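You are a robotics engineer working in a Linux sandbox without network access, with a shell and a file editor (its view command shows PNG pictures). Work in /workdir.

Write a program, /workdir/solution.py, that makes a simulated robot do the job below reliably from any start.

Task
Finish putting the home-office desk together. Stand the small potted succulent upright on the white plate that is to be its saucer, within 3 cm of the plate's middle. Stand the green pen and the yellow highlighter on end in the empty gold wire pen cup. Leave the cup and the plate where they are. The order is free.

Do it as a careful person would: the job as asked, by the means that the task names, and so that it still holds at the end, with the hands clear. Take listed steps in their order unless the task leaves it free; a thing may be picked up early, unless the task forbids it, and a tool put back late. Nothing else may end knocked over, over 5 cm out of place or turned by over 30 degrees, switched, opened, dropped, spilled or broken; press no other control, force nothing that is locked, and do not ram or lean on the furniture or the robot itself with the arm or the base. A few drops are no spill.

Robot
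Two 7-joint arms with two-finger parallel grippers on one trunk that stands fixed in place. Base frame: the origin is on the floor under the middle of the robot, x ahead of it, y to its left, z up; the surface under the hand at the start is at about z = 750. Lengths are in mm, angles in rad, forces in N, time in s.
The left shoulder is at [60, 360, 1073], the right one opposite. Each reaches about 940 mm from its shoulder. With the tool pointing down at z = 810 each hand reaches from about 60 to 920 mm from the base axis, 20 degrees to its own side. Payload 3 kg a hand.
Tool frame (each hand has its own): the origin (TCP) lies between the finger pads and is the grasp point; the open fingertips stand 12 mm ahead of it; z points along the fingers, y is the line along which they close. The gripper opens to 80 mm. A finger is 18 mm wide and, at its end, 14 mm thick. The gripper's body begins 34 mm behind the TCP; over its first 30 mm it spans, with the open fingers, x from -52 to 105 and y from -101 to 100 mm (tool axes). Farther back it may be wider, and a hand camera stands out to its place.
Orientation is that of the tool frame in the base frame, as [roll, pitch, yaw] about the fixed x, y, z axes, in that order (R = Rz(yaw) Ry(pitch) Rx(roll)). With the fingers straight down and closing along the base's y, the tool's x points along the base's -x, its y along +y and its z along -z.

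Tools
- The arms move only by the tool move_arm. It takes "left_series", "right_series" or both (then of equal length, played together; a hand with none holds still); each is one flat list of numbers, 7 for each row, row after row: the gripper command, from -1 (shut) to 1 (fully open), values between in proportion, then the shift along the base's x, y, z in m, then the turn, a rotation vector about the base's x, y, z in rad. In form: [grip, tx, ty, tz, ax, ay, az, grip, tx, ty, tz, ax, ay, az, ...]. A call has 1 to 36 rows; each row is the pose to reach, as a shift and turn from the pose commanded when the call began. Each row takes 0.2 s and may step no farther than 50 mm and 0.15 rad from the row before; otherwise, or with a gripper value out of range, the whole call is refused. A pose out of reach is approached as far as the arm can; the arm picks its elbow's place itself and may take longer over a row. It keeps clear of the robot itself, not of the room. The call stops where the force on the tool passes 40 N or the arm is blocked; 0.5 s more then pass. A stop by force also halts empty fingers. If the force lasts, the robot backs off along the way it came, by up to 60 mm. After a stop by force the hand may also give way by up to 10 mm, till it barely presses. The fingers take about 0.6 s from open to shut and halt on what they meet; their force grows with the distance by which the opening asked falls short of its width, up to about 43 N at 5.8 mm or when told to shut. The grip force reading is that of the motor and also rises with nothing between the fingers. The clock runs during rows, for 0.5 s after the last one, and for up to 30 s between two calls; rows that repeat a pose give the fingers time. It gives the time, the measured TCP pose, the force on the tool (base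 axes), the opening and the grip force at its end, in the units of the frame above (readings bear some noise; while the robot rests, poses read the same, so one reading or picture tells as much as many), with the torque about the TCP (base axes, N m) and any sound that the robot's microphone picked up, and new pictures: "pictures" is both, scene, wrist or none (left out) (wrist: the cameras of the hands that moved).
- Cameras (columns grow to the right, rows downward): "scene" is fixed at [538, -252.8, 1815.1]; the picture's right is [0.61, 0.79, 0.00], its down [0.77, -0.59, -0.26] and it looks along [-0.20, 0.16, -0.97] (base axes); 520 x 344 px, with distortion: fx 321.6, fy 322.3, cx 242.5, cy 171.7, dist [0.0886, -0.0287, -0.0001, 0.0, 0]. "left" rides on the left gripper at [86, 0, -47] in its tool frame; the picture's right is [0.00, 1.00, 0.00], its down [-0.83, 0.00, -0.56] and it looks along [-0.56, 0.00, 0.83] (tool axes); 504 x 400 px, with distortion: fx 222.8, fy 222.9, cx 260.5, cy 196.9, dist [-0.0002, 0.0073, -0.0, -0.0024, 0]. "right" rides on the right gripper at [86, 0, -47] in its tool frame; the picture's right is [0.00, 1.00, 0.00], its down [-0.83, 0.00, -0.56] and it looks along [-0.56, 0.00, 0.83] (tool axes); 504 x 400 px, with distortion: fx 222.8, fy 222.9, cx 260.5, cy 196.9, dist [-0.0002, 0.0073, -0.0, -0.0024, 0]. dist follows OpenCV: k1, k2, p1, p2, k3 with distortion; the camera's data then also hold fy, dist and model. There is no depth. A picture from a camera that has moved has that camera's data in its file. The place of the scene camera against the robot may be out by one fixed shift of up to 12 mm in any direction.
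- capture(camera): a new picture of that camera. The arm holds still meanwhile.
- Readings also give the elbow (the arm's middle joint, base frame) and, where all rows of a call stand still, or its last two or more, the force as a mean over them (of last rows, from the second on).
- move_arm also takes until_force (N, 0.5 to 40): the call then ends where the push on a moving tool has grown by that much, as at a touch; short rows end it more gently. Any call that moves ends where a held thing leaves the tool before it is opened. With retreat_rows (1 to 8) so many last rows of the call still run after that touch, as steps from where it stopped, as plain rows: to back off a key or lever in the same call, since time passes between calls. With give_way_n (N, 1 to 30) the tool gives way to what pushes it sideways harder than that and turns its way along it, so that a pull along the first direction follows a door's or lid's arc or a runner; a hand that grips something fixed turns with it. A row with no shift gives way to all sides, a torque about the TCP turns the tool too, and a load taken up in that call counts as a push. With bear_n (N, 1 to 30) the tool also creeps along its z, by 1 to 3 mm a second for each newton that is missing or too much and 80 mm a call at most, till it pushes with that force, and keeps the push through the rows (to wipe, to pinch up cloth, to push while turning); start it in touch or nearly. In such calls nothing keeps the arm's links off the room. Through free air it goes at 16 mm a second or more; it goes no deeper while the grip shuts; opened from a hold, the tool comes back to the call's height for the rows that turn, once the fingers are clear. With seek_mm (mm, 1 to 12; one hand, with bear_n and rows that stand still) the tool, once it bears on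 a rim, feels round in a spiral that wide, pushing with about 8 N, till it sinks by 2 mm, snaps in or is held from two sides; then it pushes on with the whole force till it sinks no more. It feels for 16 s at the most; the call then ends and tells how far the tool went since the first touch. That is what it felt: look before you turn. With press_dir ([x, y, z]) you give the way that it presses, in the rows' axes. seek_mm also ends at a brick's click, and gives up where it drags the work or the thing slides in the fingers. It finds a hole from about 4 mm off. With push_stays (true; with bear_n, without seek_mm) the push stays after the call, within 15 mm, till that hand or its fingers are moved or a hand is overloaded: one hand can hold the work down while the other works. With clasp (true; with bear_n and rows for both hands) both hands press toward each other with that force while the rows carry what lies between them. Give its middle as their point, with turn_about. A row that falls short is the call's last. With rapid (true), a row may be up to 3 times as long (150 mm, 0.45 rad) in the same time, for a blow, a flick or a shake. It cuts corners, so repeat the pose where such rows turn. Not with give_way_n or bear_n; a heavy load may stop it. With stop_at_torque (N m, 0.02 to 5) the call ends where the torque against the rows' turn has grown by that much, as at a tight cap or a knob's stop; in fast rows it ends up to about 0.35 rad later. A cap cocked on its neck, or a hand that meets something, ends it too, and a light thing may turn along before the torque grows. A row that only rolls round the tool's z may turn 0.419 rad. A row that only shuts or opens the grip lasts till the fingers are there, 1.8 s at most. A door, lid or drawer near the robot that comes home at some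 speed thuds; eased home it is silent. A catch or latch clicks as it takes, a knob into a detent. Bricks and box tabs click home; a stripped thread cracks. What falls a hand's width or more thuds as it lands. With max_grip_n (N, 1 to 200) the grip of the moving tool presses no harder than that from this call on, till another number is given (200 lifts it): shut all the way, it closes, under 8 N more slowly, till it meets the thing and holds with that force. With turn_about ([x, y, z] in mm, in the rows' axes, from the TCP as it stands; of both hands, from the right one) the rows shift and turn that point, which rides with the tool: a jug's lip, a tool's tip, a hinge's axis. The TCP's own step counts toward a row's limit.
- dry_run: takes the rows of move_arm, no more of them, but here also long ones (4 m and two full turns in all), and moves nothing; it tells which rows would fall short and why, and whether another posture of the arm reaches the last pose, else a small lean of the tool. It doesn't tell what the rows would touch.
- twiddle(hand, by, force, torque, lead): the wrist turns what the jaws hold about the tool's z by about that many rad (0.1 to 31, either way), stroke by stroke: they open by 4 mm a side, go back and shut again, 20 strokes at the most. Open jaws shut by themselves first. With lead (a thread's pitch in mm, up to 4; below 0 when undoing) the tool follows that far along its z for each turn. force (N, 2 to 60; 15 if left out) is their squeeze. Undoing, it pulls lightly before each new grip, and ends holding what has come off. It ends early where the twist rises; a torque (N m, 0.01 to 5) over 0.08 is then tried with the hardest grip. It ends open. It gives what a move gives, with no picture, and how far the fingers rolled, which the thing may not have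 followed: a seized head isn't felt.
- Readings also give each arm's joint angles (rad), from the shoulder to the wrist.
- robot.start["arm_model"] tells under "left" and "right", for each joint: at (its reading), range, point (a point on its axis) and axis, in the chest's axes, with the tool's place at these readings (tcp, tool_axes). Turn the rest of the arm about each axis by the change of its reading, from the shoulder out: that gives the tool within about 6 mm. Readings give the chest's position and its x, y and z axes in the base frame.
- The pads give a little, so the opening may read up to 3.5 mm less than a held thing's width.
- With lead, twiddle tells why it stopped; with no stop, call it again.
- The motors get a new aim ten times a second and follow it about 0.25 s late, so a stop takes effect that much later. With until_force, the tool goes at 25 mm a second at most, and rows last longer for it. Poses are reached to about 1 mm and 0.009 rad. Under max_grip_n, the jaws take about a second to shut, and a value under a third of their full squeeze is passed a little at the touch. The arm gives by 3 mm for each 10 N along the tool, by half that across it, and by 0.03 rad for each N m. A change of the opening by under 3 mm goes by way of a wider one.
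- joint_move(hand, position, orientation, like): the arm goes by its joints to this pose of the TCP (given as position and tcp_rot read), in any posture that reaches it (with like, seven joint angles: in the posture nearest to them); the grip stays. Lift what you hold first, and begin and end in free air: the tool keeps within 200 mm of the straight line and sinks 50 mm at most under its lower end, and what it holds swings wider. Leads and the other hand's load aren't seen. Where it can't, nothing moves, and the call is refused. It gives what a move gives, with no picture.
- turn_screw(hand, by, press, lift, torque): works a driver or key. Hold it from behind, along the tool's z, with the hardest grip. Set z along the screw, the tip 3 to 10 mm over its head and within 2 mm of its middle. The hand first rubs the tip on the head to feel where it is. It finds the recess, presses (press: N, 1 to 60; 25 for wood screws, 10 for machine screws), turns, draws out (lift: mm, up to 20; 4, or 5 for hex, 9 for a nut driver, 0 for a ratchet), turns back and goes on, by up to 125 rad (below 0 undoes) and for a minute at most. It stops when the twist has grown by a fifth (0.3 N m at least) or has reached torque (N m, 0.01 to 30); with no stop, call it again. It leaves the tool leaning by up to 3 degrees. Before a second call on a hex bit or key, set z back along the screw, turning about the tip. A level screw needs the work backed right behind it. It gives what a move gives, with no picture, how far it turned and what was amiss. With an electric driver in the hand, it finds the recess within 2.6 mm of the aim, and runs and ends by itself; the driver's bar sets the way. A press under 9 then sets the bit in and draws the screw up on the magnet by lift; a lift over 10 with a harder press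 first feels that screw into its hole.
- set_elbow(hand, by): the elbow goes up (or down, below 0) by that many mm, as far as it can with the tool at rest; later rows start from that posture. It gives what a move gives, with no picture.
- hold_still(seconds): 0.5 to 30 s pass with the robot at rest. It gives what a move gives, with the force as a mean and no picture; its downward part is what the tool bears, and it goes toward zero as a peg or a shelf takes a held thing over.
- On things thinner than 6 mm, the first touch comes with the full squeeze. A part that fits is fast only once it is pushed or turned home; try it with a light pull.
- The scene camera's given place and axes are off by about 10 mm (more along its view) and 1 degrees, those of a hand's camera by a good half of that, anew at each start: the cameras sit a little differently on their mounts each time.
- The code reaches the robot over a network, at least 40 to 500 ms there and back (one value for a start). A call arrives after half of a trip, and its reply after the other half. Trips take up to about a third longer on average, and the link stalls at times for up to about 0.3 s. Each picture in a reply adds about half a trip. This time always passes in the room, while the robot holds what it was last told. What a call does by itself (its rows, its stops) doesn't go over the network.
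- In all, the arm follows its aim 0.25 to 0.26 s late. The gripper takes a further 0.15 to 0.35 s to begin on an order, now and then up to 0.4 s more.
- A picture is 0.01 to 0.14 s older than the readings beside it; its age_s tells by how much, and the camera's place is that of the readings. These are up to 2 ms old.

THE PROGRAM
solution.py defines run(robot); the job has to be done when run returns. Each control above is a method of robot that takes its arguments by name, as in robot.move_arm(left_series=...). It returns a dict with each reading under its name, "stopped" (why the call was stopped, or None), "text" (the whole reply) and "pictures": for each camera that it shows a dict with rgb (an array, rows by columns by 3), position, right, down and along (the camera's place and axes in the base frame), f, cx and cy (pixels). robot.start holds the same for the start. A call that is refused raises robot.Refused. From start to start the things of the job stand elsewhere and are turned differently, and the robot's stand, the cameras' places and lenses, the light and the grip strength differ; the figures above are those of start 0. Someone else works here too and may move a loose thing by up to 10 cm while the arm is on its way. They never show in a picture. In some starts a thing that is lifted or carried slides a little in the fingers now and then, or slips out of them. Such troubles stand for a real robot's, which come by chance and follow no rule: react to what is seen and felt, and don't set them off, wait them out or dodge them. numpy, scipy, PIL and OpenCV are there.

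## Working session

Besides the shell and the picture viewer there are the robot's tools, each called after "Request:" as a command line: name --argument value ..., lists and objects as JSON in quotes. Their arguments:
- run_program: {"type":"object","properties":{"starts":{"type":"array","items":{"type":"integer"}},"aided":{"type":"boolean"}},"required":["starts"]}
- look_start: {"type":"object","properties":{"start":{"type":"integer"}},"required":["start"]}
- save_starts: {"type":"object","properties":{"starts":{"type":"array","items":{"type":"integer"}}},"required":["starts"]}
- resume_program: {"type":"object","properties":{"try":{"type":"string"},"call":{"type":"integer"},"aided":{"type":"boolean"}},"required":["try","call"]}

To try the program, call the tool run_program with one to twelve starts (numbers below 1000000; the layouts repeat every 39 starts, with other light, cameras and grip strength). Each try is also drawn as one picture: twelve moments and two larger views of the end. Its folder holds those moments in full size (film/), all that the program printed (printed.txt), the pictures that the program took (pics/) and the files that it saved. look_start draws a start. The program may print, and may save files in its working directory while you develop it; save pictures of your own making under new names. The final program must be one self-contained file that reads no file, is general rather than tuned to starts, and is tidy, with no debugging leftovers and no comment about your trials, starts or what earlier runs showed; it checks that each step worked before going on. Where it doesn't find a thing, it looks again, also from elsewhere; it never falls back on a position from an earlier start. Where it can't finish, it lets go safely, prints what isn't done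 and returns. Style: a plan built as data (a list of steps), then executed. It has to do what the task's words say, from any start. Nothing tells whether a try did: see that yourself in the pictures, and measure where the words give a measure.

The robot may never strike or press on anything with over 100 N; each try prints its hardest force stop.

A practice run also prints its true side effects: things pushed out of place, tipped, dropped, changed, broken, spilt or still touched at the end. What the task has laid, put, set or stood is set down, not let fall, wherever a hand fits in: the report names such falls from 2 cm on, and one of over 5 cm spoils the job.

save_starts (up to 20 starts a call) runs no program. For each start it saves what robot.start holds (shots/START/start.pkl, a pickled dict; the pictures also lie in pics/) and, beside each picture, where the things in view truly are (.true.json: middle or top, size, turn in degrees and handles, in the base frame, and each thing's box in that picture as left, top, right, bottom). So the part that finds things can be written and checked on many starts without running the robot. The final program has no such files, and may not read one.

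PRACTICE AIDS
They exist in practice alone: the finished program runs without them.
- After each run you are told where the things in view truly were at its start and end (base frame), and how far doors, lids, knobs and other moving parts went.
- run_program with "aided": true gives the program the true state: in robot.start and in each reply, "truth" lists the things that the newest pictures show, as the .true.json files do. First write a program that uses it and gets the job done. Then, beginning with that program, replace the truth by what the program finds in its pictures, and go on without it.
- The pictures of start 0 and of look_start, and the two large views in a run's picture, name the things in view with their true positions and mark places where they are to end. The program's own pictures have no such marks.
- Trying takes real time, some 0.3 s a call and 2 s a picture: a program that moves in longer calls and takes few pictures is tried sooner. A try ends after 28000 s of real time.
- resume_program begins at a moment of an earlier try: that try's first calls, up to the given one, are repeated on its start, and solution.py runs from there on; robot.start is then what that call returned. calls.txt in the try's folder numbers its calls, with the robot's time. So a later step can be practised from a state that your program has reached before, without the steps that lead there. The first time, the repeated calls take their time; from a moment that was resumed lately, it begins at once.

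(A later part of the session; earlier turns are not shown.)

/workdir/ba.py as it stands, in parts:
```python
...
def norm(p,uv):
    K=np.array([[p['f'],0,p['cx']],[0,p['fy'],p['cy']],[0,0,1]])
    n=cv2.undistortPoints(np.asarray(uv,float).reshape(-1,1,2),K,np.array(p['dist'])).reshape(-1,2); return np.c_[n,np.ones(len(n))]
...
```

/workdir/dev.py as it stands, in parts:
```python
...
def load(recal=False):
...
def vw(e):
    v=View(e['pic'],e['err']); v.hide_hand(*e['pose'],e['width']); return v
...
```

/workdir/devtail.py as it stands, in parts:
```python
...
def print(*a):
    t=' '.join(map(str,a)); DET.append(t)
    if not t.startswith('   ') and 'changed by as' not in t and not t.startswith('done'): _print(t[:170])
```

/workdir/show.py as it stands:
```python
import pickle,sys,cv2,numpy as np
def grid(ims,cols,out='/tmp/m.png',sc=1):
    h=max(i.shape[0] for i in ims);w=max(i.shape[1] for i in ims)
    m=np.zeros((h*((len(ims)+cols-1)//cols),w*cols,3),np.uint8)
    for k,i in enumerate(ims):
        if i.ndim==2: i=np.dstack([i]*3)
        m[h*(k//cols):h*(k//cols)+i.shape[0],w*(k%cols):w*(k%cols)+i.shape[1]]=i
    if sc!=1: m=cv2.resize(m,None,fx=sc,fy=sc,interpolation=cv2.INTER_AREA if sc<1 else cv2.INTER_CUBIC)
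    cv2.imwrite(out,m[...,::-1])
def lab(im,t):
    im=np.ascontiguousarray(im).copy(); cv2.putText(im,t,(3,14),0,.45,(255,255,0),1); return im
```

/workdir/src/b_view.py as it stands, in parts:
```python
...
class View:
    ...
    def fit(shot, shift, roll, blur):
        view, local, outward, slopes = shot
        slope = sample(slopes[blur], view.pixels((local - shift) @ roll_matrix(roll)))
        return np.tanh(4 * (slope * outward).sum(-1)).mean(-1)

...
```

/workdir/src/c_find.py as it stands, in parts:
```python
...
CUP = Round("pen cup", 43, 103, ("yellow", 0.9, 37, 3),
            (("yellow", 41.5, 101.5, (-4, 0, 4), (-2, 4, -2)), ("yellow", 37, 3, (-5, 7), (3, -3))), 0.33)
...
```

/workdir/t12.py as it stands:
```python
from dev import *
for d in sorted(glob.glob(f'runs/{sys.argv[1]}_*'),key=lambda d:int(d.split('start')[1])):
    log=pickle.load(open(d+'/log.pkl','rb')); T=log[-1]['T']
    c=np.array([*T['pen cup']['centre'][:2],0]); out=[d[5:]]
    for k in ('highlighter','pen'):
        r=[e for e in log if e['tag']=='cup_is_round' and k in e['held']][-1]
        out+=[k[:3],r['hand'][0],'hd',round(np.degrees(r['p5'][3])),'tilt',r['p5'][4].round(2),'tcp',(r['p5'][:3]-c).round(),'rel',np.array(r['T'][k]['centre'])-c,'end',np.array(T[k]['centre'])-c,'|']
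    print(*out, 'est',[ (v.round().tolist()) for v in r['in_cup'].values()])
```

Request:
run_program --starts '[57,60,61,62,63,64,45,52]' --aided true

```text
start 57: the program ran to its end; ended at 275 s after 106 calls; force stops 0; side effects: none; picture: runs/013_start57/film.png
truly, at the start (base frame, mm): potted succulent middle [450.0, -128.0, 810.0], turned -130.0 degrees; side plate middle [440.0, -386.0, 760.0], turned 90.0 degrees; pen middle [421.0, -17.0, 755.0], turned 152.0 degrees; pen cup top [550.0, 160.0, 753.0], turned -90.0 degrees; highlighter middle [331.0, 219.0, 758.0], turned -4.0 degrees; pen cup middle [550.0, 160.0, 801.0], turned -90.0 degrees; mouse middle [710.0, 140.0, 766.0], turned -90.0 degrees; left mouse button middle [740.0, 153.0, 767.0], slid to -0.0 (shut 0.0, open 1.0); right mouse button middle [740.0, 127.0, 767.0], slid to -0.0 (shut 0.0, open 1.0); number pad plus key middle [694.0, 262.0, 761.0], slid to -0.0 (shut 0.0, open 2.0); whiteboard eraser middle [660.0, 25.0, 764.0], turned -66.0 degrees; number pad dash key middle [715.0, 262.0, 761.0], slid to -0.0 (shut 0.0, open 2.0); number pad dot key middle [694.0, 281.0, 761.0], slid to -0.0 (shut 0.0, open 2.0); number pad clear key middle [674.0, 291.0, 761.0], slid to -0.0 (shut 0.0, open 2.0); number pad star key middle [735.0, 262.0, 761.0], slid to -0.0 (shut 0.0, open 2.0); number pad three key middle [715.0, 281.0, 761.0], slid to -0.0 (shut 0.0, open 2.0)
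truly, at the end (base frame, mm): potted succulent middle [441.0, -387.0, 816.0], turned -130.0 degrees; side plate middle [440.0, -386.0, 760.0], turned 89.0 degrees; pen middle [535.0, 181.0, 823.0], turned -69.0 degrees; pen cup top [550.0, 160.0, 753.0], turned -90.0 degrees; highlighter middle [563.0, 162.0, 815.0], turned -86.0 degrees; rubber stamp middle [600.0, -700.0, 789.0], turned -55.0 degrees; ctrl key middle [674.0, 598.0, 761.0], slid to -0.0 (shut 0.0, open 2.0); alt key middle [674.0, 573.0, 761.0], slid to -0.0 (shut 0.0, open 2.0); notebook middle [670.0, -560.0, 756.0], turned -99.0 degrees; space key middle [674.0, 508.0, 761.0], slid to -0.0 (shut 0.0, open 2.0); ink pad middle [625.0, -800.0, 758.0], turned -90.0 degrees; shift key middle [694.0, 588.0, 761.0], slid to -0.0 (shut 0.0, open 2.0); z key middle [694.0, 556.0, 761.0], slid to -0.0 (shut 0.0, open 2.0); x key middle [694.0, 537.0, 761.0], slid to -0.0 (shut 0.0, open 2.0); c key middle [694.0, 517.0, 761.0], slid to -0.0 (shut 0.0, open 2.0); v key middle [694.0, 498.0, 761.0], slid to -0.0 (shut 0.0, open 2.0)
truly, parts that move: left mouse button slides from 0 (shut) to 1 (open) mm: -0 at the start, -0 to -0 on the way, -0 at the end; right mouse button slides from 0 (shut) to 1 (open) mm: -0 at the start, -0 to -0 on the way, -0 at the end; number pad plus key slides from 0 (shut) to 2 (open) mm: -0 at the start, -0 to -0 on the way, -0 at the end; number pad dash key slides from 0 (shut) to 2 (open) mm: -0 at the start, -0 to -0 on the way, -0 at the end; number pad dot key slides from 0 (shut) to 2 (open) mm: -0 at the start, -0 to -0 on the way, -0 at the end; number pad clear key slides from 0 (shut) to 2 (open) mm: -0 at the start, -0 to -0 on the way, -0 at the end; number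 pad star key slides from 0 (shut) to 2 (open) mm: -0 at the start, -0 to -0 on the way, -0 at the end; number pad three key slides from 0 (shut) to 2 (open) mm: -0 at the start, -0 to -0 on the way, -0 at the end
t 274.7 real 501

start 60: the program ran to its end; ended at 317 s after 106 calls; force stops 0; side effects: none; picture: runs/013_start60/film.png
truly, at the start (base frame, mm): potted succulent middle [513.0, -150.0, 810.0], turned -165.0 degrees; side plate middle [474.0, -362.0, 760.0], turned -93.0 degrees; pen middle [458.0, 32.0, 755.0], turned -27.0 degrees; highlighter middle [568.0, 266.0, 758.0], turned -138.0 degrees; mug middle [720.0, -170.0, 797.0], turned -120.0 degrees; pen cup middle [600.0, 160.0, 801.0], turned -90.0 degrees; stapler arm middle [766.0, -361.0, 791.0], turned to -0.0 degrees (shut 0.0, open 9.0); stapler middle [765.0, -360.0, 766.0], turned -62.0 degrees; number pad clear key middle [724.0, 291.0, 761.0], slid to -0.0 (shut 0.0, open 2.0); number pad plus key middle [745.0, 262.0, 761.0], slid to -0.0 (shut 0.0, open 2.0); number pad dot key middle [745.0, 281.0, 761.0], slid to -0.0 (shut 0.0, open 2.0); right arrow key middle [724.0, 356.0, 761.0], slid to -0.0 (shut 0.0, open 2.0); number pad zero key middle [745.0, 310.0, 761.0], slid to -0.0 (shut 0.0, open 2.0); label feed button middle [858.0, -48.0, 790.0], slid to -0.0 (shut 0.0, open 2.0); down arrow key middle [724.0, 376.0, 761.0], slid to -0.0 (shut 0.0, open 2.0); number pad dash key middle [765.0, 262.0, 761.0], slid to -0.0 (shut 0.0, open 2.0)
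truly, at the end (base frame, mm): potted succulent middle [470.0, -363.0, 816.0], turned -165.0 degrees; side plate middle [474.0, -362.0, 760.0], turned -93.0 degrees; pen middle [585.0, 182.0, 824.0], turned 112.0 degrees; pen cup top [600.0, 160.0, 753.0], turned -90.0 degrees; highlighter middle [615.0, 164.0, 815.0], turned -95.0 degrees; rubber stamp middle [650.0, -700.0, 789.0], turned -55.0 degrees; right desk drawer middle [500.0, -555.0, 654.0], slid to 0.0 (shut 0.0, open 320.0)
truly, parts that move: stapler arm turns from 0 (shut) to 9 (open) degrees: -0 at the start, -0 to -0 on the way, -0 at the end; number pad clear key slides from 0 (shut) to 2 (open) mm: -0 at the start, -0 to -0 on the way, -0 at the end; number pad plus key slides from 0 (shut) to 2 (open) mm: -0 at the start, -0 to -0 on the way, -0 at the end; number pad dot key slides from 0 (shut) to 2 (open) mm: -0 at the start, -0 to -0 on the way, -0 at the end; right arrow key slides from 0 (shut) to 2 (open) mm: -0 at the start, -0 to -0 on the way, -0 at the end; number pad zero key slides from 0 (shut) to 2 (open) mm: -0 at the start, -0 to -0 on the way, -0 at the end; label feed button slides from 0 (shut) to 2 (open) mm: -0 at the start, -0 to -0 on the way, -0 at the end; down arrow key slides from 0 (shut) to 2 (open) mm: -0 at the start, -0 to -0 on the way, -0 at the end
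t 316.3 real 582

start 61: the program ran to its end; ended at 380 s after 127 calls; force stops 0; side effects: none; picture: runs/013_start61/film.png
truly, at the start (base frame, mm): potted succulent middle [440.0, -35.0, 810.0], turned 26.0 degrees; side plate middle [436.0, -356.0, 760.0], turned 43.0 degrees; pen middle [416.0, 54.0, 755.0], turned 12.0 degrees; pen cup top [600.0, 160.0, 753.0], turned -90.0 degrees; highlighter middle [551.0, 240.0, 758.0], turned -13.0 degrees; pen cup middle [600.0, 160.0, 801.0], turned -90.0 degrees; number pad clear key middle [724.0, 291.0, 761.0], slid to -0.0 (shut 0.0, open 2.0); number pad plus key middle [745.0, 262.0, 761.0], slid to -0.0 (shut 0.0, open 2.0); number pad dot key middle [745.0, 281.0, 761.0], slid to -0.0 (shut 0.0, open 2.0); number pad zero key middle [745.0, 310.0, 761.0], slid to -0.0 (shut 0.0, open 2.0); right arrow key middle [724.0, 356.0, 761.0], slid to -0.0 (shut 0.0, open 2.0); number pad dash key middle [765.0, 262.0, 761.0], slid to -0.0 (shut 0.0, open 2.0); number pad three key middle [765.0, 281.0, 761.0], slid to -0.0 (shut 0.0, open 2.0); mouse middle [760.0, 140.0, 766.0], turned -90.0 degrees; number pad two key middle [765.0, 301.0, 761.0], slid to -0.0 (shut 0.0, open 2.0); down arrow key middle [724.0, 376.0, 761.0], slid to -0.0 (shut 0.0, open 2.0)
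truly, at the end (base frame, mm): potted succulent middle [433.0, -357.0, 816.0], turned 26.0 degrees; side plate middle [436.0, -356.0, 760.0], turned 43.0 degrees; pen middle [585.0, 181.0, 823.0], turned -68.0 degrees; pen cup top [600.0, 160.0, 753.0], turned -90.0 degrees; highlighter middle [615.0, 158.0, 815.0], turned 85.0 degrees; rubber stamp middle [650.0, -700.0, 789.0], turned -55.0 degrees; right desk drawer middle [500.0, -555.0, 654.0], slid to 0.0 (shut 0.0, open 320.0)
truly, parts that move: number pad clear key slides from 0 (shut) to 2 (open) mm: -0 at the start, -0 to -0 on the way, -0 at the end; number pad plus key slides from 0 (shut) to 2 (open) mm: -0 at the start, -0 to -0 on the way, -0 at the end; number pad dot key slides from 0 (shut) to 2 (open) mm: -0 at the start, -0 to -0 on the way, -0 at the end; number pad zero key slides from 0 (shut) to 2 (open) mm: -0 at the start, -0 to -0 on the way, -0 at the end; right arrow key slides from 0 (shut) to 2 (open) mm: -0 at the start, -0 to -0 on the way, -0 at the end; number pad dash key slides from 0 (shut) to 2 (open) mm: -0 at the start, -0 to -0 on the way, -0 at the end; number pad three key slides from 0 (shut) to 2 (open) mm: -0 at the start, -0 to -0 on the way, -0 at the end; number pad two key slides from 0 (shut) to 2 (open) mm: -0 at the start, -0 to -0 on the way, -0 at the end
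stand the pen in the cup: the green pen has been moved
t 379.5 real 638

start 62: the program ran to its end; ended at 340 s after 118 calls; force stops 0; side effects: none; picture: runs/013_start62/film.png
truly, at the start (base frame, mm): potted succulent middle [453.0, 20.0, 810.0], turned 93.0 degrees; side plate middle [359.0, -300.0, 760.0], turned 29.0 degrees; pen middle [364.0, -1.0, 755.0], turned -72.0 degrees; pen cup top [500.0, 160.0, 753.0], turned -90.0 degrees; highlighter middle [395.0, 247.0, 758.0], turned -126.0 degrees; mug middle [620.0, -170.0, 797.0], turned -120.0 degrees; stapler arm middle [666.0, -361.0, 791.0], turned to -0.0 degrees (shut 0.0, open 9.0); stapler middle [665.0, -360.0, 766.0], turned -62.0 degrees; number pad clear key middle [624.0, 291.0, 761.0], slid to -0.0 (shut 0.0, open 2.0); number pad zero key middle [645.0, 310.0, 761.0], slid to -0.0 (shut 0.0, open 2.0); right arrow key middle [624.0, 356.0, 761.0], slid to -0.0 (shut 0.0, open 2.0); number pad dot key middle [645.0, 281.0, 761.0], slid to -0.0 (shut 0.0, open 2.0); number pad plus key middle [645.0, 262.0, 761.0], slid to -0.0 (shut 0.0, open 2.0); right shift key middle [645.0, 359.0, 761.0], slid to -0.0 (shut 0.0, open 2.0); down arrow key middle [624.0, 376.0, 761.0], slid to -0.0 (shut 0.0, open 2.0); number pad two key middle [665.0, 301.0, 761.0], slid to -0.0 (shut 0.0, open 2.0)
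truly, at the end (base frame, mm): potted succulent middle [357.0, -300.0, 816.0], turned 81.0 degrees; side plate middle [359.0, -300.0, 760.0], turned 29.0 degrees; pen middle [501.0, 136.0, 823.0], turned 95.0 degrees; pen cup top [500.0, 160.0, 753.0], turned -90.0 degrees; highlighter middle [518.0, 162.0, 815.0], turned -94.0 degrees; rubber stamp middle [550.0, -700.0, 789.0], turned -55.0 degrees; notebook middle [620.0, -560.0, 756.0], turned -99.0 degrees; space key middle [624.0, 507.0, 761.0], slid to -0.0 (shut 0.0, open 2.0); x key middle [645.0, 537.0, 761.0], slid to -0.0 (shut 0.0, open 2.0); ink pad middle [575.0, -800.0, 758.0], turned -90.0 degrees; c key middle [645.0, 517.0, 761.0], slid to -0.0 (shut 0.0, open 2.0); v key middle [645.0, 498.0, 761.0], slid to -0.0 (shut 0.0, open 2.0); s key middle [665.0, 546.0, 761.0], slid to -0.0 (shut 0.0, open 2.0); b key middle [645.0, 478.0, 761.0], slid to -0.0 (shut 0.0, open 2.0); d key middle [665.0, 527.0, 761.0], slid to -0.0 (shut 0.0, open 2.0); print key middle [624.0, 439.0, 761.0], slid to -0.0 (shut 0.0, open 2.0)
truly, parts that move: stapler arm turns from 0 (shut) to 9 (open) degrees: -0 at the start, -0 to -0 on the way, -0 at the end; number pad clear key slides from 0 (shut) to 2 (open) mm: -0 at the start, -0 to -0 on the way, -0 at the end; number pad zero key slides from 0 (shut) to 2 (open) mm: -0 at the start, -0 to -0 on the way, -0 at the end; right arrow key slides from 0 (shut) to 2 (open) mm: -0 at the start, -0 to -0 on the way, -0 at the end; number pad dot key slides from 0 (shut) to 2 (open) mm: -0 at the start, -0 to -0 on the way, -0 at the end; number pad plus key slides from 0 (shut) to 2 (open) mm: -0 at the start, -0 to -0 on the way, -0 at the end; right shift key slides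 from 0 (shut) to 2 (open) mm: -0 at the start, -0 to -0 on the way, -0 at the end; down arrow key slides from 0 (shut) to 2 (open) mm: -0 at the start, -0 to -0 on the way, -0 at the end
stand the succulent on the plate: the succulent has been moved
t 339.6 real 640

start 63: the program ran to its end; ended at 281 s after 106 calls; force stops 0; side effects: none; picture: runs/013_start63/film.png
truly, at the start (base frame, mm): potted succulent middle [359.0, -114.0, 810.0], turned -45.0 degrees; side plate middle [441.0, -322.0, 760.0], turned -18.0 degrees; pen middle [420.0, 36.0, 755.0], turned -63.0 degrees; pen cup top [550.0, 160.0, 753.0], turned -90.0 degrees; highlighter middle [563.0, 295.0, 758.0], turned -96.0 degrees; pen cup middle [550.0, 160.0, 801.0], turned -90.0 degrees; mug middle [670.0, -170.0, 797.0], turned -120.0 degrees; stapler arm middle [716.0, -361.0, 791.0], turned to -0.0 degrees (shut 0.0, open 9.0); number pad clear key middle [674.0, 291.0, 761.0], slid to -0.0 (shut 0.0, open 2.0); number pad plus key middle [694.0, 262.0, 761.0], slid to -0.0 (shut 0.0, open 2.0); number pad dot key middle [694.0, 281.0, 761.0], slid to -0.0 (shut 0.0, open 2.0); right arrow key middle [674.0, 356.0, 761.0], slid to -0.0 (shut 0.0, open 2.0); number pad zero key middle [694.0, 310.0, 761.0], slid to -0.0 (shut 0.0, open 2.0); down arrow key middle [674.0, 376.0, 761.0], slid to -0.0 (shut 0.0, open 2.0); stapler middle [715.0, -360.0, 766.0], turned -62.0 degrees; number pad dash key middle [715.0, 262.0, 761.0], slid to -0.0 (shut 0.0, open 2.0)
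truly, at the end (base frame, mm): potted succulent middle [444.0, -325.0, 816.0], turned -45.0 degrees; side plate middle [441.0, -322.0, 760.0], turned -18.0 degrees; pen middle [541.0, 178.0, 821.0], turned 116.0 degrees; pen cup top [550.0, 160.0, 753.0], turned -90.0 degrees; highlighter middle [567.0, 159.0, 815.0], turned -95.0 degrees; rubber stamp middle [600.0, -700.0, 789.0], turned -55.0 degrees; notebook middle [670.0, -560.0, 756.0], turned -99.0 degrees; space key middle [674.0, 508.0, 761.0], slid to -0.0 (shut 0.0, open 2.0); ink pad middle [625.0, -800.0, 758.0], turned -90.0 degrees; v key middle [694.0, 498.0, 761.0], slid to -0.0 (shut 0.0, open 2.0)
truly, parts that move: stapler arm turns from 0 (shut) to 9 (open) degrees: -0 at the start, -0 to -0 on the way, -0 at the end; number pad clear key slides from 0 (shut) to 2 (open) mm: -0 at the start, -0 to -0 on the way, -0 at the end; number pad plus key slides from 0 (shut) to 2 (open) mm: -0 at the start, -0 to -0 on the way, -0 at the end; number pad dot key slides from 0 (shut) to 2 (open) mm: -0 at the start, -0 to -0 on the way, -0 at the end; right arrow key slides from 0 (shut) to 2 (open) mm: -0 at the start, -0 to -0 on the way, -0 at the end; number pad zero key slides from 0 (shut) to 2 (open) mm: -0 at the start, -0 to -0 on the way, -0 at the end; down arrow key slides from 0 (shut) to 2 (open) mm: -0 at the start, -0 to -0 on the way, -0 at the end; number pad dash key slides from 0 (shut) to 2 (open) mm: -0 at the start, -0 to -0 on the way, -0 at the end
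t 280.8 real 537

start 64: the program ran to its end; ended at 374 s after 139 calls; force stops 0; side effects: none; picture: runs/013_start64/film.png
truly, at the start (base frame, mm): potted succulent middle [370.0, 106.0, 810.0], turned 70.0 degrees; side plate middle [396.0, -410.0, 760.0], turned -145.0 degrees; pen middle [394.0, 4.0, 755.0], turned 27.0 degrees; pen cup top [550.0, 160.0, 753.0], turned -90.0 degrees; highlighter middle [325.0, 252.0, 758.0], turned 93.0 degrees; pen cup middle [550.0, 160.0, 801.0], turned -90.0 degrees; mug middle [670.0, -170.0, 797.0], turned -120.0 degrees; number pad clear key middle [674.0, 291.0, 761.0], slid to -0.0 (shut 0.0, open 2.0); number pad plus key middle [695.0, 262.0, 761.0], slid to -0.0 (shut 0.0, open 2.0); number pad dot key middle [695.0, 281.0, 761.0], slid to -0.0 (shut 0.0, open 2.0); number pad zero key middle [695.0, 310.0, 761.0], slid to -0.0 (shut 0.0, open 2.0); right arrow key middle [674.0, 356.0, 761.0], slid to -0.0 (shut 0.0, open 2.0); mouse middle [710.0, 140.0, 766.0], turned -90.0 degrees; number pad dash key middle [715.0, 262.0, 761.0], slid to -0.0 (shut 0.0, open 2.0); whiteboard eraser middle [660.0, 25.0, 764.0], turned -66.0 degrees; number pad three key middle [715.0, 281.0, 761.0], slid to -0.0 (shut 0.0, open 2.0)
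truly, at the end (base frame, mm): potted succulent middle [392.0, -410.0, 816.0], turned 70.0 degrees; side plate middle [396.0, -410.0, 760.0], turned -145.0 degrees; pen middle [539.0, 180.0, 822.0], turned -61.0 degrees; pen cup top [550.0, 160.0, 753.0], turned -90.0 degrees; highlighter middle [567.0, 160.0, 815.0], turned -94.0 degrees; rubber stamp middle [600.0, -700.0, 789.0], turned -55.0 degrees; ctrl key middle [674.0, 598.0, 761.0], slid to -0.0 (shut 0.0, open 2.0); alt key middle [674.0, 573.0, 761.0], slid to -0.0 (shut 0.0, open 2.0); notebook middle [670.0, -560.0, 756.0], turned -99.0 degrees; space key middle [674.0, 507.0, 761.0], slid to -0.0 (shut 0.0, open 2.0); ink pad middle [625.0, -800.0, 758.0], turned -90.0 degrees; shift key middle [695.0, 588.0, 761.0], slid to -0.0 (shut 0.0, open 2.0); z key middle [695.0, 556.0, 761.0], slid to -0.0 (shut 0.0, open 2.0); x key middle [695.0, 537.0, 761.0], slid to -0.0 (shut 0.0, open 2.0); c key middle [695.0, 517.0, 761.0], slid to -0.0 (shut 0.0, open 2.0); v key middle [695.0, 498.0, 761.0], slid to -0.0 (shut 0.0, open 2.0)
truly, parts that move: number pad clear key slides from 0 (shut) to 2 (open) mm: -0 at the start, -0 to -0 on the way, -0 at the end; number pad plus key slides from 0 (shut) to 2 (open) mm: -0 at the start, -0 to -0 on the way, -0 at the end; number pad dot key slides from 0 (shut) to 2 (open) mm: -0 at the start, -0 to -0 on the way, -0 at the end; number pad zero key slides from 0 (shut) to 2 (open) mm: -0 at the start, -0 to -0 on the way, -0 at the end; right arrow key slides from 0 (shut) to 2 (open) mm: -0 at the start, -0 to -0 on the way, -0 at the end; number pad dash key slides from 0 (shut) to 2 (open) mm: -0 at the start, -0 to -0 on the way, -0 at the end; number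 pad three key slides from 0 (shut) to 2 (open) mm: -0 at the start, -0 to -0 on the way, -0 at the end; number pad two key slides from 0 (shut) to 2 (open) mm: -0 at the start, -0 to -0 on the way, -0 at the end
stand the pen in the cup: the green pen is not in the fingers
315 l n=13 [ 538.   179.4 1023.9    2.1   -1.4] err [ 0.8  1.  -0.8] w 10.8 F [ 0.   0.1 -0.3] q [ 1.28 -0.24 -1.13  2.58  1.93  0.83 -2.62] dq 0.16 
t 374.3 real 689

start 45: the program ran to its end; ended at 291 s after 114 calls; force stops 0; side effects: none; picture: runs/013_start45/film.png
truly, at the start (base frame, mm): potted succulent middle [481.0, -96.0, 810.0], turned -16.0 degrees; side plate middle [474.0, -370.0, 760.0], turned 93.0 degrees; pen middle [493.0, 52.0, 755.0], turned -140.0 degrees; pen cup top [600.0, 160.0, 753.0], turned -90.0 degrees; highlighter middle [492.0, 243.0, 758.0], turned -48.0 degrees; pen cup middle [600.0, 160.0, 801.0], turned -90.0 degrees; mug middle [720.0, -170.0, 797.0], turned -120.0 degrees; number pad clear key middle [724.0, 291.0, 761.0], slid to -0.0 (shut 0.0, open 2.0); number pad plus key middle [745.0, 262.0, 761.0], slid to -0.0 (shut 0.0, open 2.0); number pad dot key middle [745.0, 281.0, 761.0], slid to -0.0 (shut 0.0, open 2.0); right arrow key middle [724.0, 356.0, 761.0], slid to -0.0 (shut 0.0, open 2.0); number pad zero key middle [745.0, 310.0, 761.0], slid to -0.0 (shut 0.0, open 2.0); mouse middle [760.0, 140.0, 766.0], turned -90.0 degrees; number pad dash key middle [765.0, 262.0, 761.0], slid to -0.0 (shut 0.0, open 2.0); down arrow key middle [724.0, 376.0, 761.0], slid to -0.0 (shut 0.0, open 2.0); number pad three key middle [765.0, 281.0, 761.0], slid to -0.0 (shut 0.0, open 2.0)
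truly, at the end (base frame, mm): potted succulent middle [475.0, -369.0, 816.0], turned -15.0 degrees; side plate middle [474.0, -370.0, 760.0], turned 93.0 degrees; pen middle [586.0, 183.0, 824.0], turned 111.0 degrees; pen cup top [600.0, 160.0, 753.0], turned -90.0 degrees; highlighter middle [617.0, 160.0, 815.0], turned 86.0 degrees; rubber stamp middle [650.0, -700.0, 789.0], turned -55.0 degrees
truly, parts that move: number pad clear key slides from 0 (shut) to 2 (open) mm: -0 at the start, -0 to -0 on the way, -0 at the end; number pad plus key slides from 0 (shut) to 2 (open) mm: -0 at the start, -0 to -0 on the way, -0 at the end; number pad dot key slides from 0 (shut) to 2 (open) mm: -0 at the start, -0 to -0 on the way, -0 at the end; right arrow key slides from 0 (shut) to 2 (open) mm: -0 at the start, -0 to -0 on the way, -0 at the end; number pad zero key slides from 0 (shut) to 2 (open) mm: -0 at the start, -0 to -0 on the way, -0 at the end; number pad dash key slides from 0 (shut) to 2 (open) mm: -0 at the start, -0 to -0 on the way, -0 at the end; down arrow key slides from 0 (shut) to 2 (open) mm: -0 at the start, -0 to -0 on the way, -0 at the end; number pad three key slides from 0 (shut) to 2 (open) mm: -0 at the start, -0 to -0 on the way, -0 at the end
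t 291.4 real 543

start 52: the program ran to its end; ended at 300 s after 107 calls; force stops 0; side effects: none; picture: runs/013_start52/film.png
truly, at the start (base frame, mm): potted succulent middle [408.0, -122.0, 810.0], turned -64.0 degrees; side plate middle [418.0, -428.0, 760.0], turned -15.0 degrees; pen middle [339.0, 23.0, 755.0], turned 73.0 degrees; pen cup top [550.0, 110.0, 753.0], turned -90.0 degrees; highlighter middle [541.0, 265.0, 758.0], turned 142.0 degrees; pen cup middle [550.0, 110.0, 801.0], turned -90.0 degrees; number pad plus key middle [695.0, 212.0, 761.0], slid to -0.0 (shut 0.0, open 2.0); number pad clear key middle [674.0, 241.0, 761.0], slid to -0.0 (shut 0.0, open 2.0); number pad dot key middle [695.0, 231.0, 761.0], slid to -0.0 (shut 0.0, open 2.0); number pad dash key middle [715.0, 212.0, 761.0], slid to -0.0 (shut 0.0, open 2.0); mug middle [670.0, -220.0, 797.0], turned -120.0 degrees; mouse middle [710.0, 90.0, 766.0], turned -90.0 degrees; number pad three key middle [715.0, 231.0, 761.0], slid to -0.0 (shut 0.0, open 2.0); number pad zero key middle [695.0, 260.0, 761.0], slid to -0.0 (shut 0.0, open 2.0); number pad star key middle [736.0, 212.0, 761.0], slid to -0.0 (shut 0.0, open 2.0); number pad two key middle [715.0, 251.0, 761.0], slid to -0.0 (shut 0.0, open 2.0)
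truly, at the end (base frame, mm): potted succulent middle [419.0, -427.0, 816.0], turned -64.0 degrees; side plate middle [418.0, -428.0, 760.0], turned -15.0 degrees; pen middle [535.0, 131.0, 823.0], turned -68.0 degrees; pen cup top [550.0, 110.0, 753.0], turned -90.0 degrees; highlighter middle [565.0, 112.0, 815.0], turned -85.0 degrees; rubber stamp middle [600.0, -750.0, 789.0], turned -55.0 degrees; ctrl key middle [674.0, 548.0, 761.0], slid to -0.0 (shut 0.0, open 2.0); notebook middle [670.0, -610.0, 756.0], turned -99.0 degrees; alt key middle [674.0, 523.0, 761.0], slid to -0.0 (shut 0.0, open 2.0); shift key middle [695.0, 538.0, 761.0], slid to -0.0 (shut 0.0, open 2.0); space key middle [674.0, 457.0, 761.0], slid to -0.0 (shut 0.0, open 2.0); z key middle [695.0, 506.0, 761.0], slid to -0.0 (shut 0.0, open 2.0); x key middle [695.0, 487.0, 761.0], slid to -0.0 (shut 0.0, open 2.0)
truly, parts that move: number pad plus key slides from 0 (shut) to 2 (open) mm: -0 at the start, -0 to -0 on the way, -0 at the end; number pad clear key slides from 0 (shut) to 2 (open) mm: -0 at the start, -0 to -0 on the way, -0 at the end; number pad dot key slides from 0 (shut) to 2 (open) mm: -0 at the start, -0 to -0 on the way, -0 at the end; number pad dash key slides from 0 (shut) to 2 (open) mm: -0 at the start, -0 to -0 on the way, -0 at the end; number pad three key slides from 0 (shut) to 2 (open) mm: -0 at the start, -0 to -0 on the way, -0 at the end; number pad zero key slides from 0 (shut) to 2 (open) mm: -0 at the start, -0 to -0 on the way, -0 at the end; number pad star key slides from 0 (shut) to 2 (open) mm: -0 at the start, -0 to -0 on the way, -0 at the end; number pad two key slides from 0 (shut) to 2 (open) mm: -0 at the start, -0 to -0 on the way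, -0 at the end
t 299.4 real 572
```

```bash
cd /workdir; python t12.py 013 | cut -c1-230; grep -h standing runs/013*/det.txt | awk '{print $3,$NF}' | sort | tr '\n' ';'; echo; grep -h 'cup round' runs/013*/det.txt | awk '{print $4}' | sort | uniq -c; grep -h slid runs/013*/det.txt | cut -c1-100; ls runs/013_start64 runs/013_start64/film
```

```text
013_start45 hig r hd 270 tilt -1.11 tcp [ 16.  -9. 872.] rel [ 16.   0. 820.] end [ 17.   0. 815.] | pen l hd 120 tilt -1.36 tcp [-18.  27. 871.] rel [-12.  14. 825.] end [-14.  23. 824.] | est [[[17.0, -1.0, 753.0], [18.0, -1.0, 
013_start52 hig l hd 90 tilt -0.96 tcp [ 15.  12. 871.] rel [ 15.   3. 821.] end [ 15.   2. 815.] | pen l hd 120 tilt -1.36 tcp [-20.  24. 874.] rel [-12.  11. 825.] end [-15.  21. 823.] | est [[[17.0, 1.0, 753.0], [18.0, 2.0, 875
013_start57 hig l hd 90 tilt -1.11 tcp [ 15.  13. 872.] rel [ 14.   3. 823.] end [ 13.   2. 815.] | pen l hd 120 tilt -1.36 tcp [-19.  24. 876.] rel [-12.  11. 825.] end [-15.  21. 823.] | est [[[15.0, 1.0, 753.0], [13.0, 2.0, 875
013_start60 hig l hd 90 tilt -1.12 tcp [ 15.  15. 872.] rel [ 15.   5. 821.] end [ 15.   4. 815.] | pen l hd 120 tilt -1.37 tcp [-20.  27. 870.] rel [-14.  13. 825.] end [-15.  22. 824.] | est [[[16.0, 2.0, 753.0], [15.0, 3.0, 875
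013_start61 hig r hd 270 tilt -1.12 tcp [ 16. -13. 871.] rel [ 15.  -4. 823.] end [ 15.  -2. 815.] | pen l hd 120 tilt -1.37 tcp [-20.  25. 875.] rel [-12.  12. 825.] end [-15.  21. 823.] | est [[[17.0, -3.0, 753.0], [17.0, -2.0, 
013_start62 hig l hd 90 tilt -1.11 tcp [ 17.  13. 872.] rel [ 18.   4. 821.] end [ 18.   2. 815.] | pen r hd 270 tilt -1.37 tcp [ -1. -27. 876.] rel [ -1. -13. 825.] end [  1. -24. 823.] | est [[[19.0, 1.0, 753.0], [18.0, 1.0, 875
013_start63 hig l hd 90 tilt -1.11 tcp [ 17.  11. 873.] rel [ 17.   1. 822.] end [ 17.  -1. 815.] | pen l hd 120 tilt -1.36 tcp [ -9.  16. 874.] rel [ -2.   2. 825.] end [ -9.  18. 821.] | est [[[20.0, -1.0, 753.0], [17.0, -0.0, 8
013_start64 hig l hd 90 tilt -1.07 tcp [ 17.  14. 872.] rel [ 17.   4. 821.] end [ 17.   0. 815.] | pen l hd 120 tilt -1.35 tcp [-11.  20. 875.] rel [ -4.   6. 825.] end [-11.  20. 822.] | est [[[19.0, -1.0, 753.0], [18.0, -1.0, 8
green 0.01;green 0.41;green 0.42;green 0.48;green 0.58;green 0.62;green 0.63;green 0.68;green 0.68;yellow 0.76;yellow 0.79;yellow 0.80;yellow 0.81;yellow 0.81;yellow 0.84;yellow 0.85;yellow 0.85;yellow 0.85;yellow 0.86;yellow 0.86;yellow 0.87;yellow 0.88;yellow 0.88;yellow 0.88;yellow 0.88;yellow 0.89;yellow 0.89;
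      1 False
     15 True
14 slid [-0.54  0.   -0.41 -1.76  0.    1.78] 1.04 w 14.8
17 slid [-0.47  0.   -0.54 -2.23  0.    2.57] 1.05 w 14.8
29 slid [-0.06  0.    0.03 -0.04  0.   -0.03] 1.00 w 8.0
14 slid [ 0.29  0.    0.41  1.69  0.   -1.4 ] 1.03 w 16.0
27 slid [-0.42  0.   -0.94 -1.36  0.    1.94] 0.86 w 11.0
14 slid [-0.52  0.    0.48 -0.13  0.   -0.21] 0.92 w 16.0
27 slid [-0.02  0.   -0.01 -0.02  0.    0.  ] 0.86 w 11.0
14 slid [-0.03  0.    0.35  1.24  0.   -2.06] 1.13 w 14.9
27 slid [-0.82  0.   -0.18 -0.75  0.   -0.41] 1.00 w 8.2
14 slid [-1.79  0.    0.85 -1.41  0.    0.14] 0.91 w 15.2
35 slid [0.49 0.   0.08 0.36 0.   0.5 ] 0.97 w 10.6
18 slid [-0.76  0.    0.29 -0.04  0.   -1.05] 1.10 w 15.1
31 slid [ 0.57  0.    0.21 -0.02  0.    2.07] 0.78 w 10.8
14 slid [-0.31  0.    0.05 -0.15  0.   -0.26] 1.09 w 14.9
27 slid [ 0.1   0.    3.52  1.29  0.   -0.1 ] 1.09 w 8.0
14 slid [ 0.21  0.    0.5  -2.39  0.    5.02] 0.99 w 15.0
16 slid [ 0.38  0.    0.15 -2.23  0.    4.68] 1.00 w 15.0
39 slid [ 0.36  0.   -0.06  0.09  0.    0.8 ] 0.96 w 10.8
runs/013_start64:
calls.txt
det.txt
film
film.png
log.pkl
pics
printed.txt
solution.py

runs/013_start64/film:
00_0s.png
01_17s.png
02_37s.png
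03_72s.png
04_92s.png
05_120s.png
06_146s.png
07_184s.png
08_226s.png
09_271s.png
10_324s.png
11_374s.png
```

View /workdir/runs/013_start64/film.png

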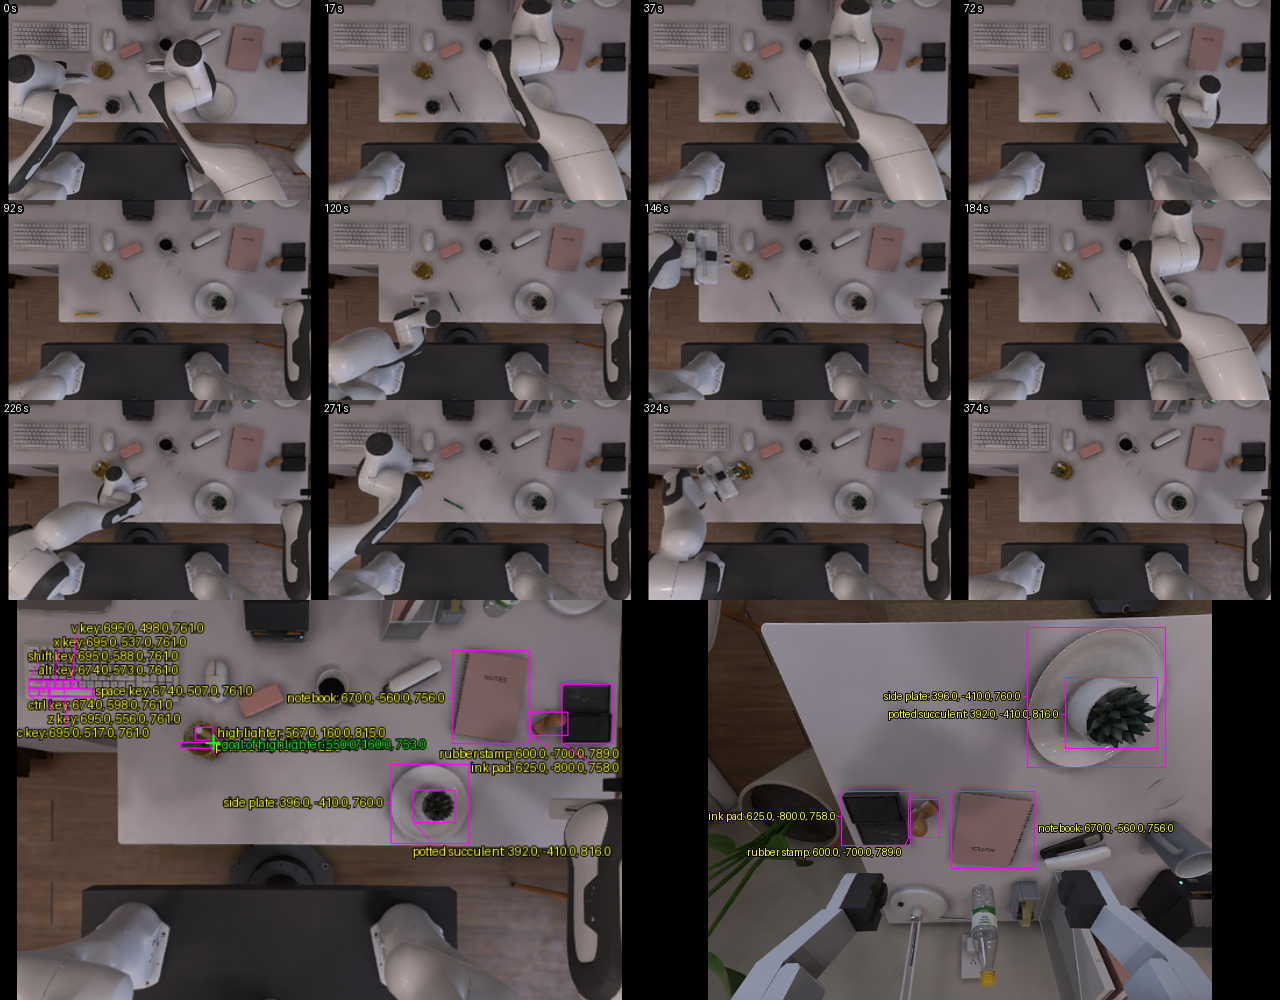

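```bash
cd /workdir; for r in 010_start19 010_start20 010_start25 013_start64; do echo $r; grep -E 'survey|not in the fingers|cup round False|n=' runs/$r/det.txt | sed 's/ulent.*n cup/ cup/; s/ \+/ /g' | cut -c1-200; done; grep -l 'cup round False' runs/013*/det.txt; sed -n 1,3p runs/013_start64/calls.txt | cut -c1-200; grep -n -i -E 'stop|left the' runs/010_start19/calls.txt | head
```

```text
010_start19
1 survey n cup [498.6 160.1] ghter [421.7 314.6 0.2] n pen [331.6 54.5 8.2] ulent [ 437.9 -262.1] plate [ 347.8 -475.5]
86 r n=21 [ 349.6 -473.1 838. 3.1 0.2] err [-1.7 -0.8 10.6] w 69.1 F [-0.5 0.8 -2.5] q [-0.2 -0.1 -0.16 2.85 -0.17 0.62 -0.21] dq 0.04 stopped in row 17 (right hand): the force on the tool changed by 
15 survey n cup [499. 160.4] ghter [421.7 314.8 0.2] n pen [331.5 54.1 8.2] ulent [ 340.4 -482.5] plate [ 347.9 -475.2]
19 survey n cup [497.8 160.6] ghter [439.9 228.7 6.2] n pen [331.7 53.6 8.2] ulent [ 339.9 -482.2] plate [ 346.8 -475.4]
194 r n=8 [ 516.4 144.4 1013.9 4.7 -0.9] err [-0.2 1.6 -0.3] w 0.0 F [0. 0.1 0.1] q [-0.11 0.49 1. 2.03 0.82 0.31 -1.6 ] dq 0.03 stopped in row 8 (right hand): the held thing left the tool; the comman
32 survey n cup [498.2 159.3] ghter [523.4 316. 1.2] n pen [331.4 54.8 1.9] ulent [ 340. -482.2] plate [ 346.9 -475.7]
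262 l n=6 [540.2 364.1 805.2 4.4 0.5] err [-0.3 -0.1 0.3] w 0.1 F [ 0.4 -0.4 0. ] q [-0.05 0.41 -0.07 2.26 0.68 0.82 0.57] dq 0.0 stopped in row 6 (left hand): the held thing left the tool; the comman
42 survey n cup [498.7 159.4] ghter [521.9 315.7 1.3] n pen [329.4 57.2 8.2] ulent [ 339.8 -481.9] plate [ 347.5 -475.1]
343 l n=39 [499.3 181.4 873.4 1.6 -1.4] err [-0.4 0.4 0.8] w 11.0 F [ 0.1 -0.7 0.8] q [ 0.56 0.47 -0.58 2.39 1.61 1.59 -2.79] dq 0.01 stopped in row 3 (left hand): the force on the tool changed by as 
55 survey n cup [498. 159.6] ghter [521.8 315.5 1.3] ulent [ 340.4 -481.8] plate [ 348.2 -474.4]
439 l n=27 [ 428. 159.6 1010. 1.6 -0.2] err [38.8 70. -0.7] w 0.0 F [-0.2 0.5 0.3] q [ 0.3 -0.24 0.02 2.5 -0.02 0.96 -0.29] dq 0.92 stopped in row 18 (left hand): the held thing left the tool; the com
70 survey n cup [498.7 159.7] ghter [435.2 267.1 6.1] ulent [ 340.6 -482.3] plate [ 348. -475.2]
83 survey n cup [497.9 160.2] ulent [ 340.4 -482.3] plate [ 347.3 -475.7]
010_start20
1 survey cup [552.1 160.3] ghter [461.8 344.5 4.7] n pen [419.3 27.5 4.6] plate [ 418.3 -389. ]
88 r n=21 [ 418.2 -388.6 838. 3.1 0.2] err [-1. 0.2 11.3] w 69.2 F [-0.4 0.3 -2.9] q [-0.1 0.02 0.03 2.69 -0.02 0.67 -0.06] dq 0.03 stopped in row 16 (right hand): the force on the tool changed by as 
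15 survey n cup [552.4 160.8] ghter [462. 344.8 4.7] n pen [419.6 28.1 4.6] ulent [ 414.9 -392. ] plate [ 418.3 -388.7]
19 survey n cup [551.7 160.5] ghter [376.8 329.6 4.6] n pen [419.3 28.2 4.6] ulent [ 416. -392.6] plate [ 418.7 -389.2]
177 l n=6 [366.1 281.4 805.2 1.5 0.5] err [ 0.2 -0.3 -0.5] w 0.0 F [0.3 0.6 1.4] q [ 0.2 0.11 0.16 2.79 -0.96 0.62 -0.4 ] dq 0.0 stopped in row 6 (left hand): the held thing left the tool; the command
29 survey n cup [551.6 158.8] ghter [375.6 330.1 4.6] n pen [419.2 27.4 4.6] ulent [ 414.8 -391.9] plate [ 418. -388.8]
248 l n=24 [ 491. 123.8 1010. 2.1 -0.2] err [-29.3 66.5 0.7] w 0.1 F [ 0.7 0.1 -0.5] q [ 0.19 -0.23 0.2 2.48 0.05 0.95 -0.04] dq 0.64 stopped in row 18 (left hand): the held thing left the tool; the c
39 survey n cup [551.8 158.7] ghter [457.4 225.1 3.1] n pen [419. 27.3 4.6] ulent [ 415.3 -391.6] plate [ 418.3 -389. ]
331 l n=39 [550.4 178.8 870.6 1.6 -1.4] err [ 0.9 -0.5 1.8] w 7.9 F [0.9 0. 0.8] q [ 0.23 0.52 -0.24 2.22 1.54 1.49 -2.72] dq 0.02 stopped in row 3 (left hand): the force on the tool changed by as muc
52 survey n cup [552. 159.2] ghter [457.7 225.2 3.1] ulent [ 414.8 -392.3] plate [ 418. -388.7]
452 r n=39 [568. 139.9 866. 4.7 -1. ] err [-0. -0.3 0.2] w 15.9 F [-0.5 0.1 0.8] q [-0.07 0.94 0.93 1.85 0.88 0.18 -1.99] dq 0.01 stopped in row 3 (right hand): the force on the tool changed by as muc
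72 survey n cup [551.8 160. ] ulent [ 415.4 -392.2] plate [ 418.4 -388.5]
010_start25
1 survey cup [548.7 163.5] ghter [325.5 251.2 1.7] n pen [396.9 7. 6.8] plate [ 395. -410.7]
13 survey cup [549.1 163.6] ghter [325.4 251. 1.6] n pen [396.6 6.7 6.8] plate [ 395.2 -410.9]
132 r n=22 [ 396.8 -412.5 838. 3.1 0.2] err [ 0. 0.7 15.3] w 68.8 F [ 0.1 -0.7 -3.4] q [-0.59 -0.04 0.45 2.75 -0.03 0.67 -0.11] dq 0.05 stopped in row 14 (right hand): the force on the tool changed by
19 survey n cup [549.6 163.5] ghter [325.5 251. 1.7] n pen [396.8 6.7 0.5] ulent [ 395. -416.4] plate [ 394.7 -410.8]
203 l n=40 [549.3 175.2 863.2 1.6 -1.1] err [ 1. -0.3 3. ] w 15.0 F [0.2 0.8 0.1] q [ 0.32 0.42 -0.25 2.27 1.48 1.22 -2.63] dq 0.02 stopped in row 4 (left hand): the force on the tool changed by as mu
32 survey n cup [548.9 161.5] n pen [396.7 6.8 0.5] ulent [ 395.1 -416.5] plate [ 397. -410.2]
298 l n=17 [ 488.3 126.5 1010. 2.1 -0.2] err [-27.3 -29.5 1.6] w 0.0 F [ 0.2 -1.2 -0.3] q [ 0.53 -0.14 0.04 2.41 0.07 0.84 -0.86] dq 0.21 stopped in row 14 (left hand): the held thing left the tool; t
47 survey n cup [548.8 161.3] n pen [453.4 111.9 1.6] ulent [ 395.6 -416.9] plate [ 395.2 -411. ]
361 l n=9 [454.9 59.5 765.1 1.6 0.3] err [-1.1 -1.4 -0.7] w 35.3 F [1. 0.7 0.5] q [ 0.55 0.53 0.13 2.2 -0.47 0.67 -0.42] dq 0.01 stopped in row 9 (left hand): the force on the tool changed by as much 
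383 l n=39 [520.4 178.8 875. 2.1 -1.4] err [ 0.2 -0.7 5.5] w 9.1 F [-0.4 -0.4 0.7] q [ 0.61 0.32 -0.5 2.6 2.17 1.33 -2.83] dq 0.03 stopped in row 2 (left hand): the force on the tool changed by as muc
60 survey n cup [549.1 161.3] ulent [ 395.6 -416.5] plate [ 395.2 -410.4]
013_start64
1 survey cup [549.6 163.2] ghter [325.6 252.3 1.6] n pen [395. 7. 6.8] plate [ 396.6 -410.3]
76 r n=22 [ 392.3 -410.2 838. 3.1 0.3] err [ 1.1 -0.7 9.9] w 69.4 F [-0.1 0.2 -2.5] q [-0.24 -0.02 0.1 2.76 -0.05 0.65 -0.1 ] dq 0.03 stopped in row 17 (right hand): the force on the tool changed by a
7 survey n cup [549.4 163.5] ghter [325.2 252.2 1.6] n pen [394.8 6.9 0.5] ulent [ 388.4 -414.8] plate [ 396. -410.6]
22 survey n cup [549.4 160.8] n pen [394.9 6.9 0.5] ulent [ 388.5 -415.3] plate [ 396.3 -410.3]
226 l n=9 [436.3 26.3 765.1 3.6 0.3] err [ 1.3 -0. -0.6] w 35.5 F [-0.5 -0.1 0.1] q [0.52 0.52 0.15 2.24 0.39 0.54 0.77] dq 0.01 stopped in row 9 (left hand): the force on the tool changed by as much 
stand the pen in the cup: the green pen is not in the fingers
32 survey n cup [549.2 161.1] n pen [385.3 16.3 1.1] ulent [ 388.6 -415.7] plate [ 395.8 -410.5]
315 l n=13 [ 538. 179.4 1023.9 2.1 -1.4] err [ 0.8 1. -0.8] w 10.8 F [ 0. 0.1 -0.3] q [ 1.28 -0.24 -1.13 2.58 1.93 0.83 -2.62] dq 0.16 
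326 l n=39 [538. 179.4 873.9 2.1 -1.4] err [0.7 0.6 1.3] w 10.8 F [0.3 0.3 0.7] q [ 1.1 0.56 -0.96 2.57 2.3 1.53 -2.67] dq 0.01 stopped in row 3 (left hand): the force on the tool changed by as much a
45 survey n cup [549.3 160.9] ulent [ 388.4 -415.1] plate [ 396.4 -411. ]
runs/013_start45/det.txt
1 2.7 s move_arm
2 2.9 s capture
3 5.8 s move_arm
```

```bash
cd /workdir; grep -n -B4 -A6 'cup round False' runs/013_start45/det.txt | cut -c1-170; cat > t16.py <<'E'
from dev import *
out=[];ims=[]
for d in sorted(glob.glob('runs/01[03]_*')):
    log=pickle.load(open(d+'/log.pkl','rb'))
    for i,e in enumerate(log):
        if e['tag']=='cup_is_round':
            p,s=CUP.fit(vw(e),e['places']['pen cup']); out.append((round(s,2),round(np.linalg.norm(p-e['places']['pen cup'])),d[5:],i,e['held'][:2],e['hand'][0])); 
            if s<.3: ims.append(lab(e['pic']['rgb'],f'{d[5:]} {i} {s:.2f}'))
print(sorted(out)[:8]); print(max(o[1] for o in out)); grid(ims[:3],3)
E
python t16.py
```

```text
10-10 refind yellow highlighter [489.26 242.91   5.43] 1.1
11-11 refind yellow highlighter [489.33 242.65   5.43] 0.5
12-13 refind pen cup [598.31 160.5 ] 5.4
13-14 slid [-0.54  0.   -0.41 -1.76  0.    1.78] 1.04 w 14.8
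14:15 cup round False pose [615.5  150.6  872.3    4.71  -1.11]
15-16 refind pen cup [598.51 160.49] 0.2
16-17 slid [-0.47  0.   -0.54 -2.23  0.    2.57] 1.05 w 14.8
17-22 standing yellow highlighter [614.18 161.16 753.  ] [614.99 161.16 875.  ] 0.86
18-22 survey n cup [596.9 161.7] n pen [498.   47.5   3.8] ulent [ 476.2 -373.7] plate [ 478.7 -371.3]
19-23 refind green pen [496.5   51.6    3.86] 5.2
20-24 refind green pen [495.75  51.43   3.86] 0.9
[(np.float64(0.23), 15, '013_start45', 15, 'ye', 'r'), (np.float64(0.26), 3, '010_start23', 42, 'gr', 'r'), (np.float64(0.28), 3, '013_start62', 32, 'gr', 'r'), (np.float64(0.31), 6, '013_start57', 28, 'gr', 'l'), (np.float64(0.32), 2, '010_start20', 47, 'gr', 'l'), (np.float64(0.32), 5, '013_start64', 40, 'gr', 'l'), (np.float64(0.32), 6, '010_start16', 43, 'gr', 'l'), (np.float64(0.32), 6, '010_start18', 45, 'gr', 'l')]
15
```

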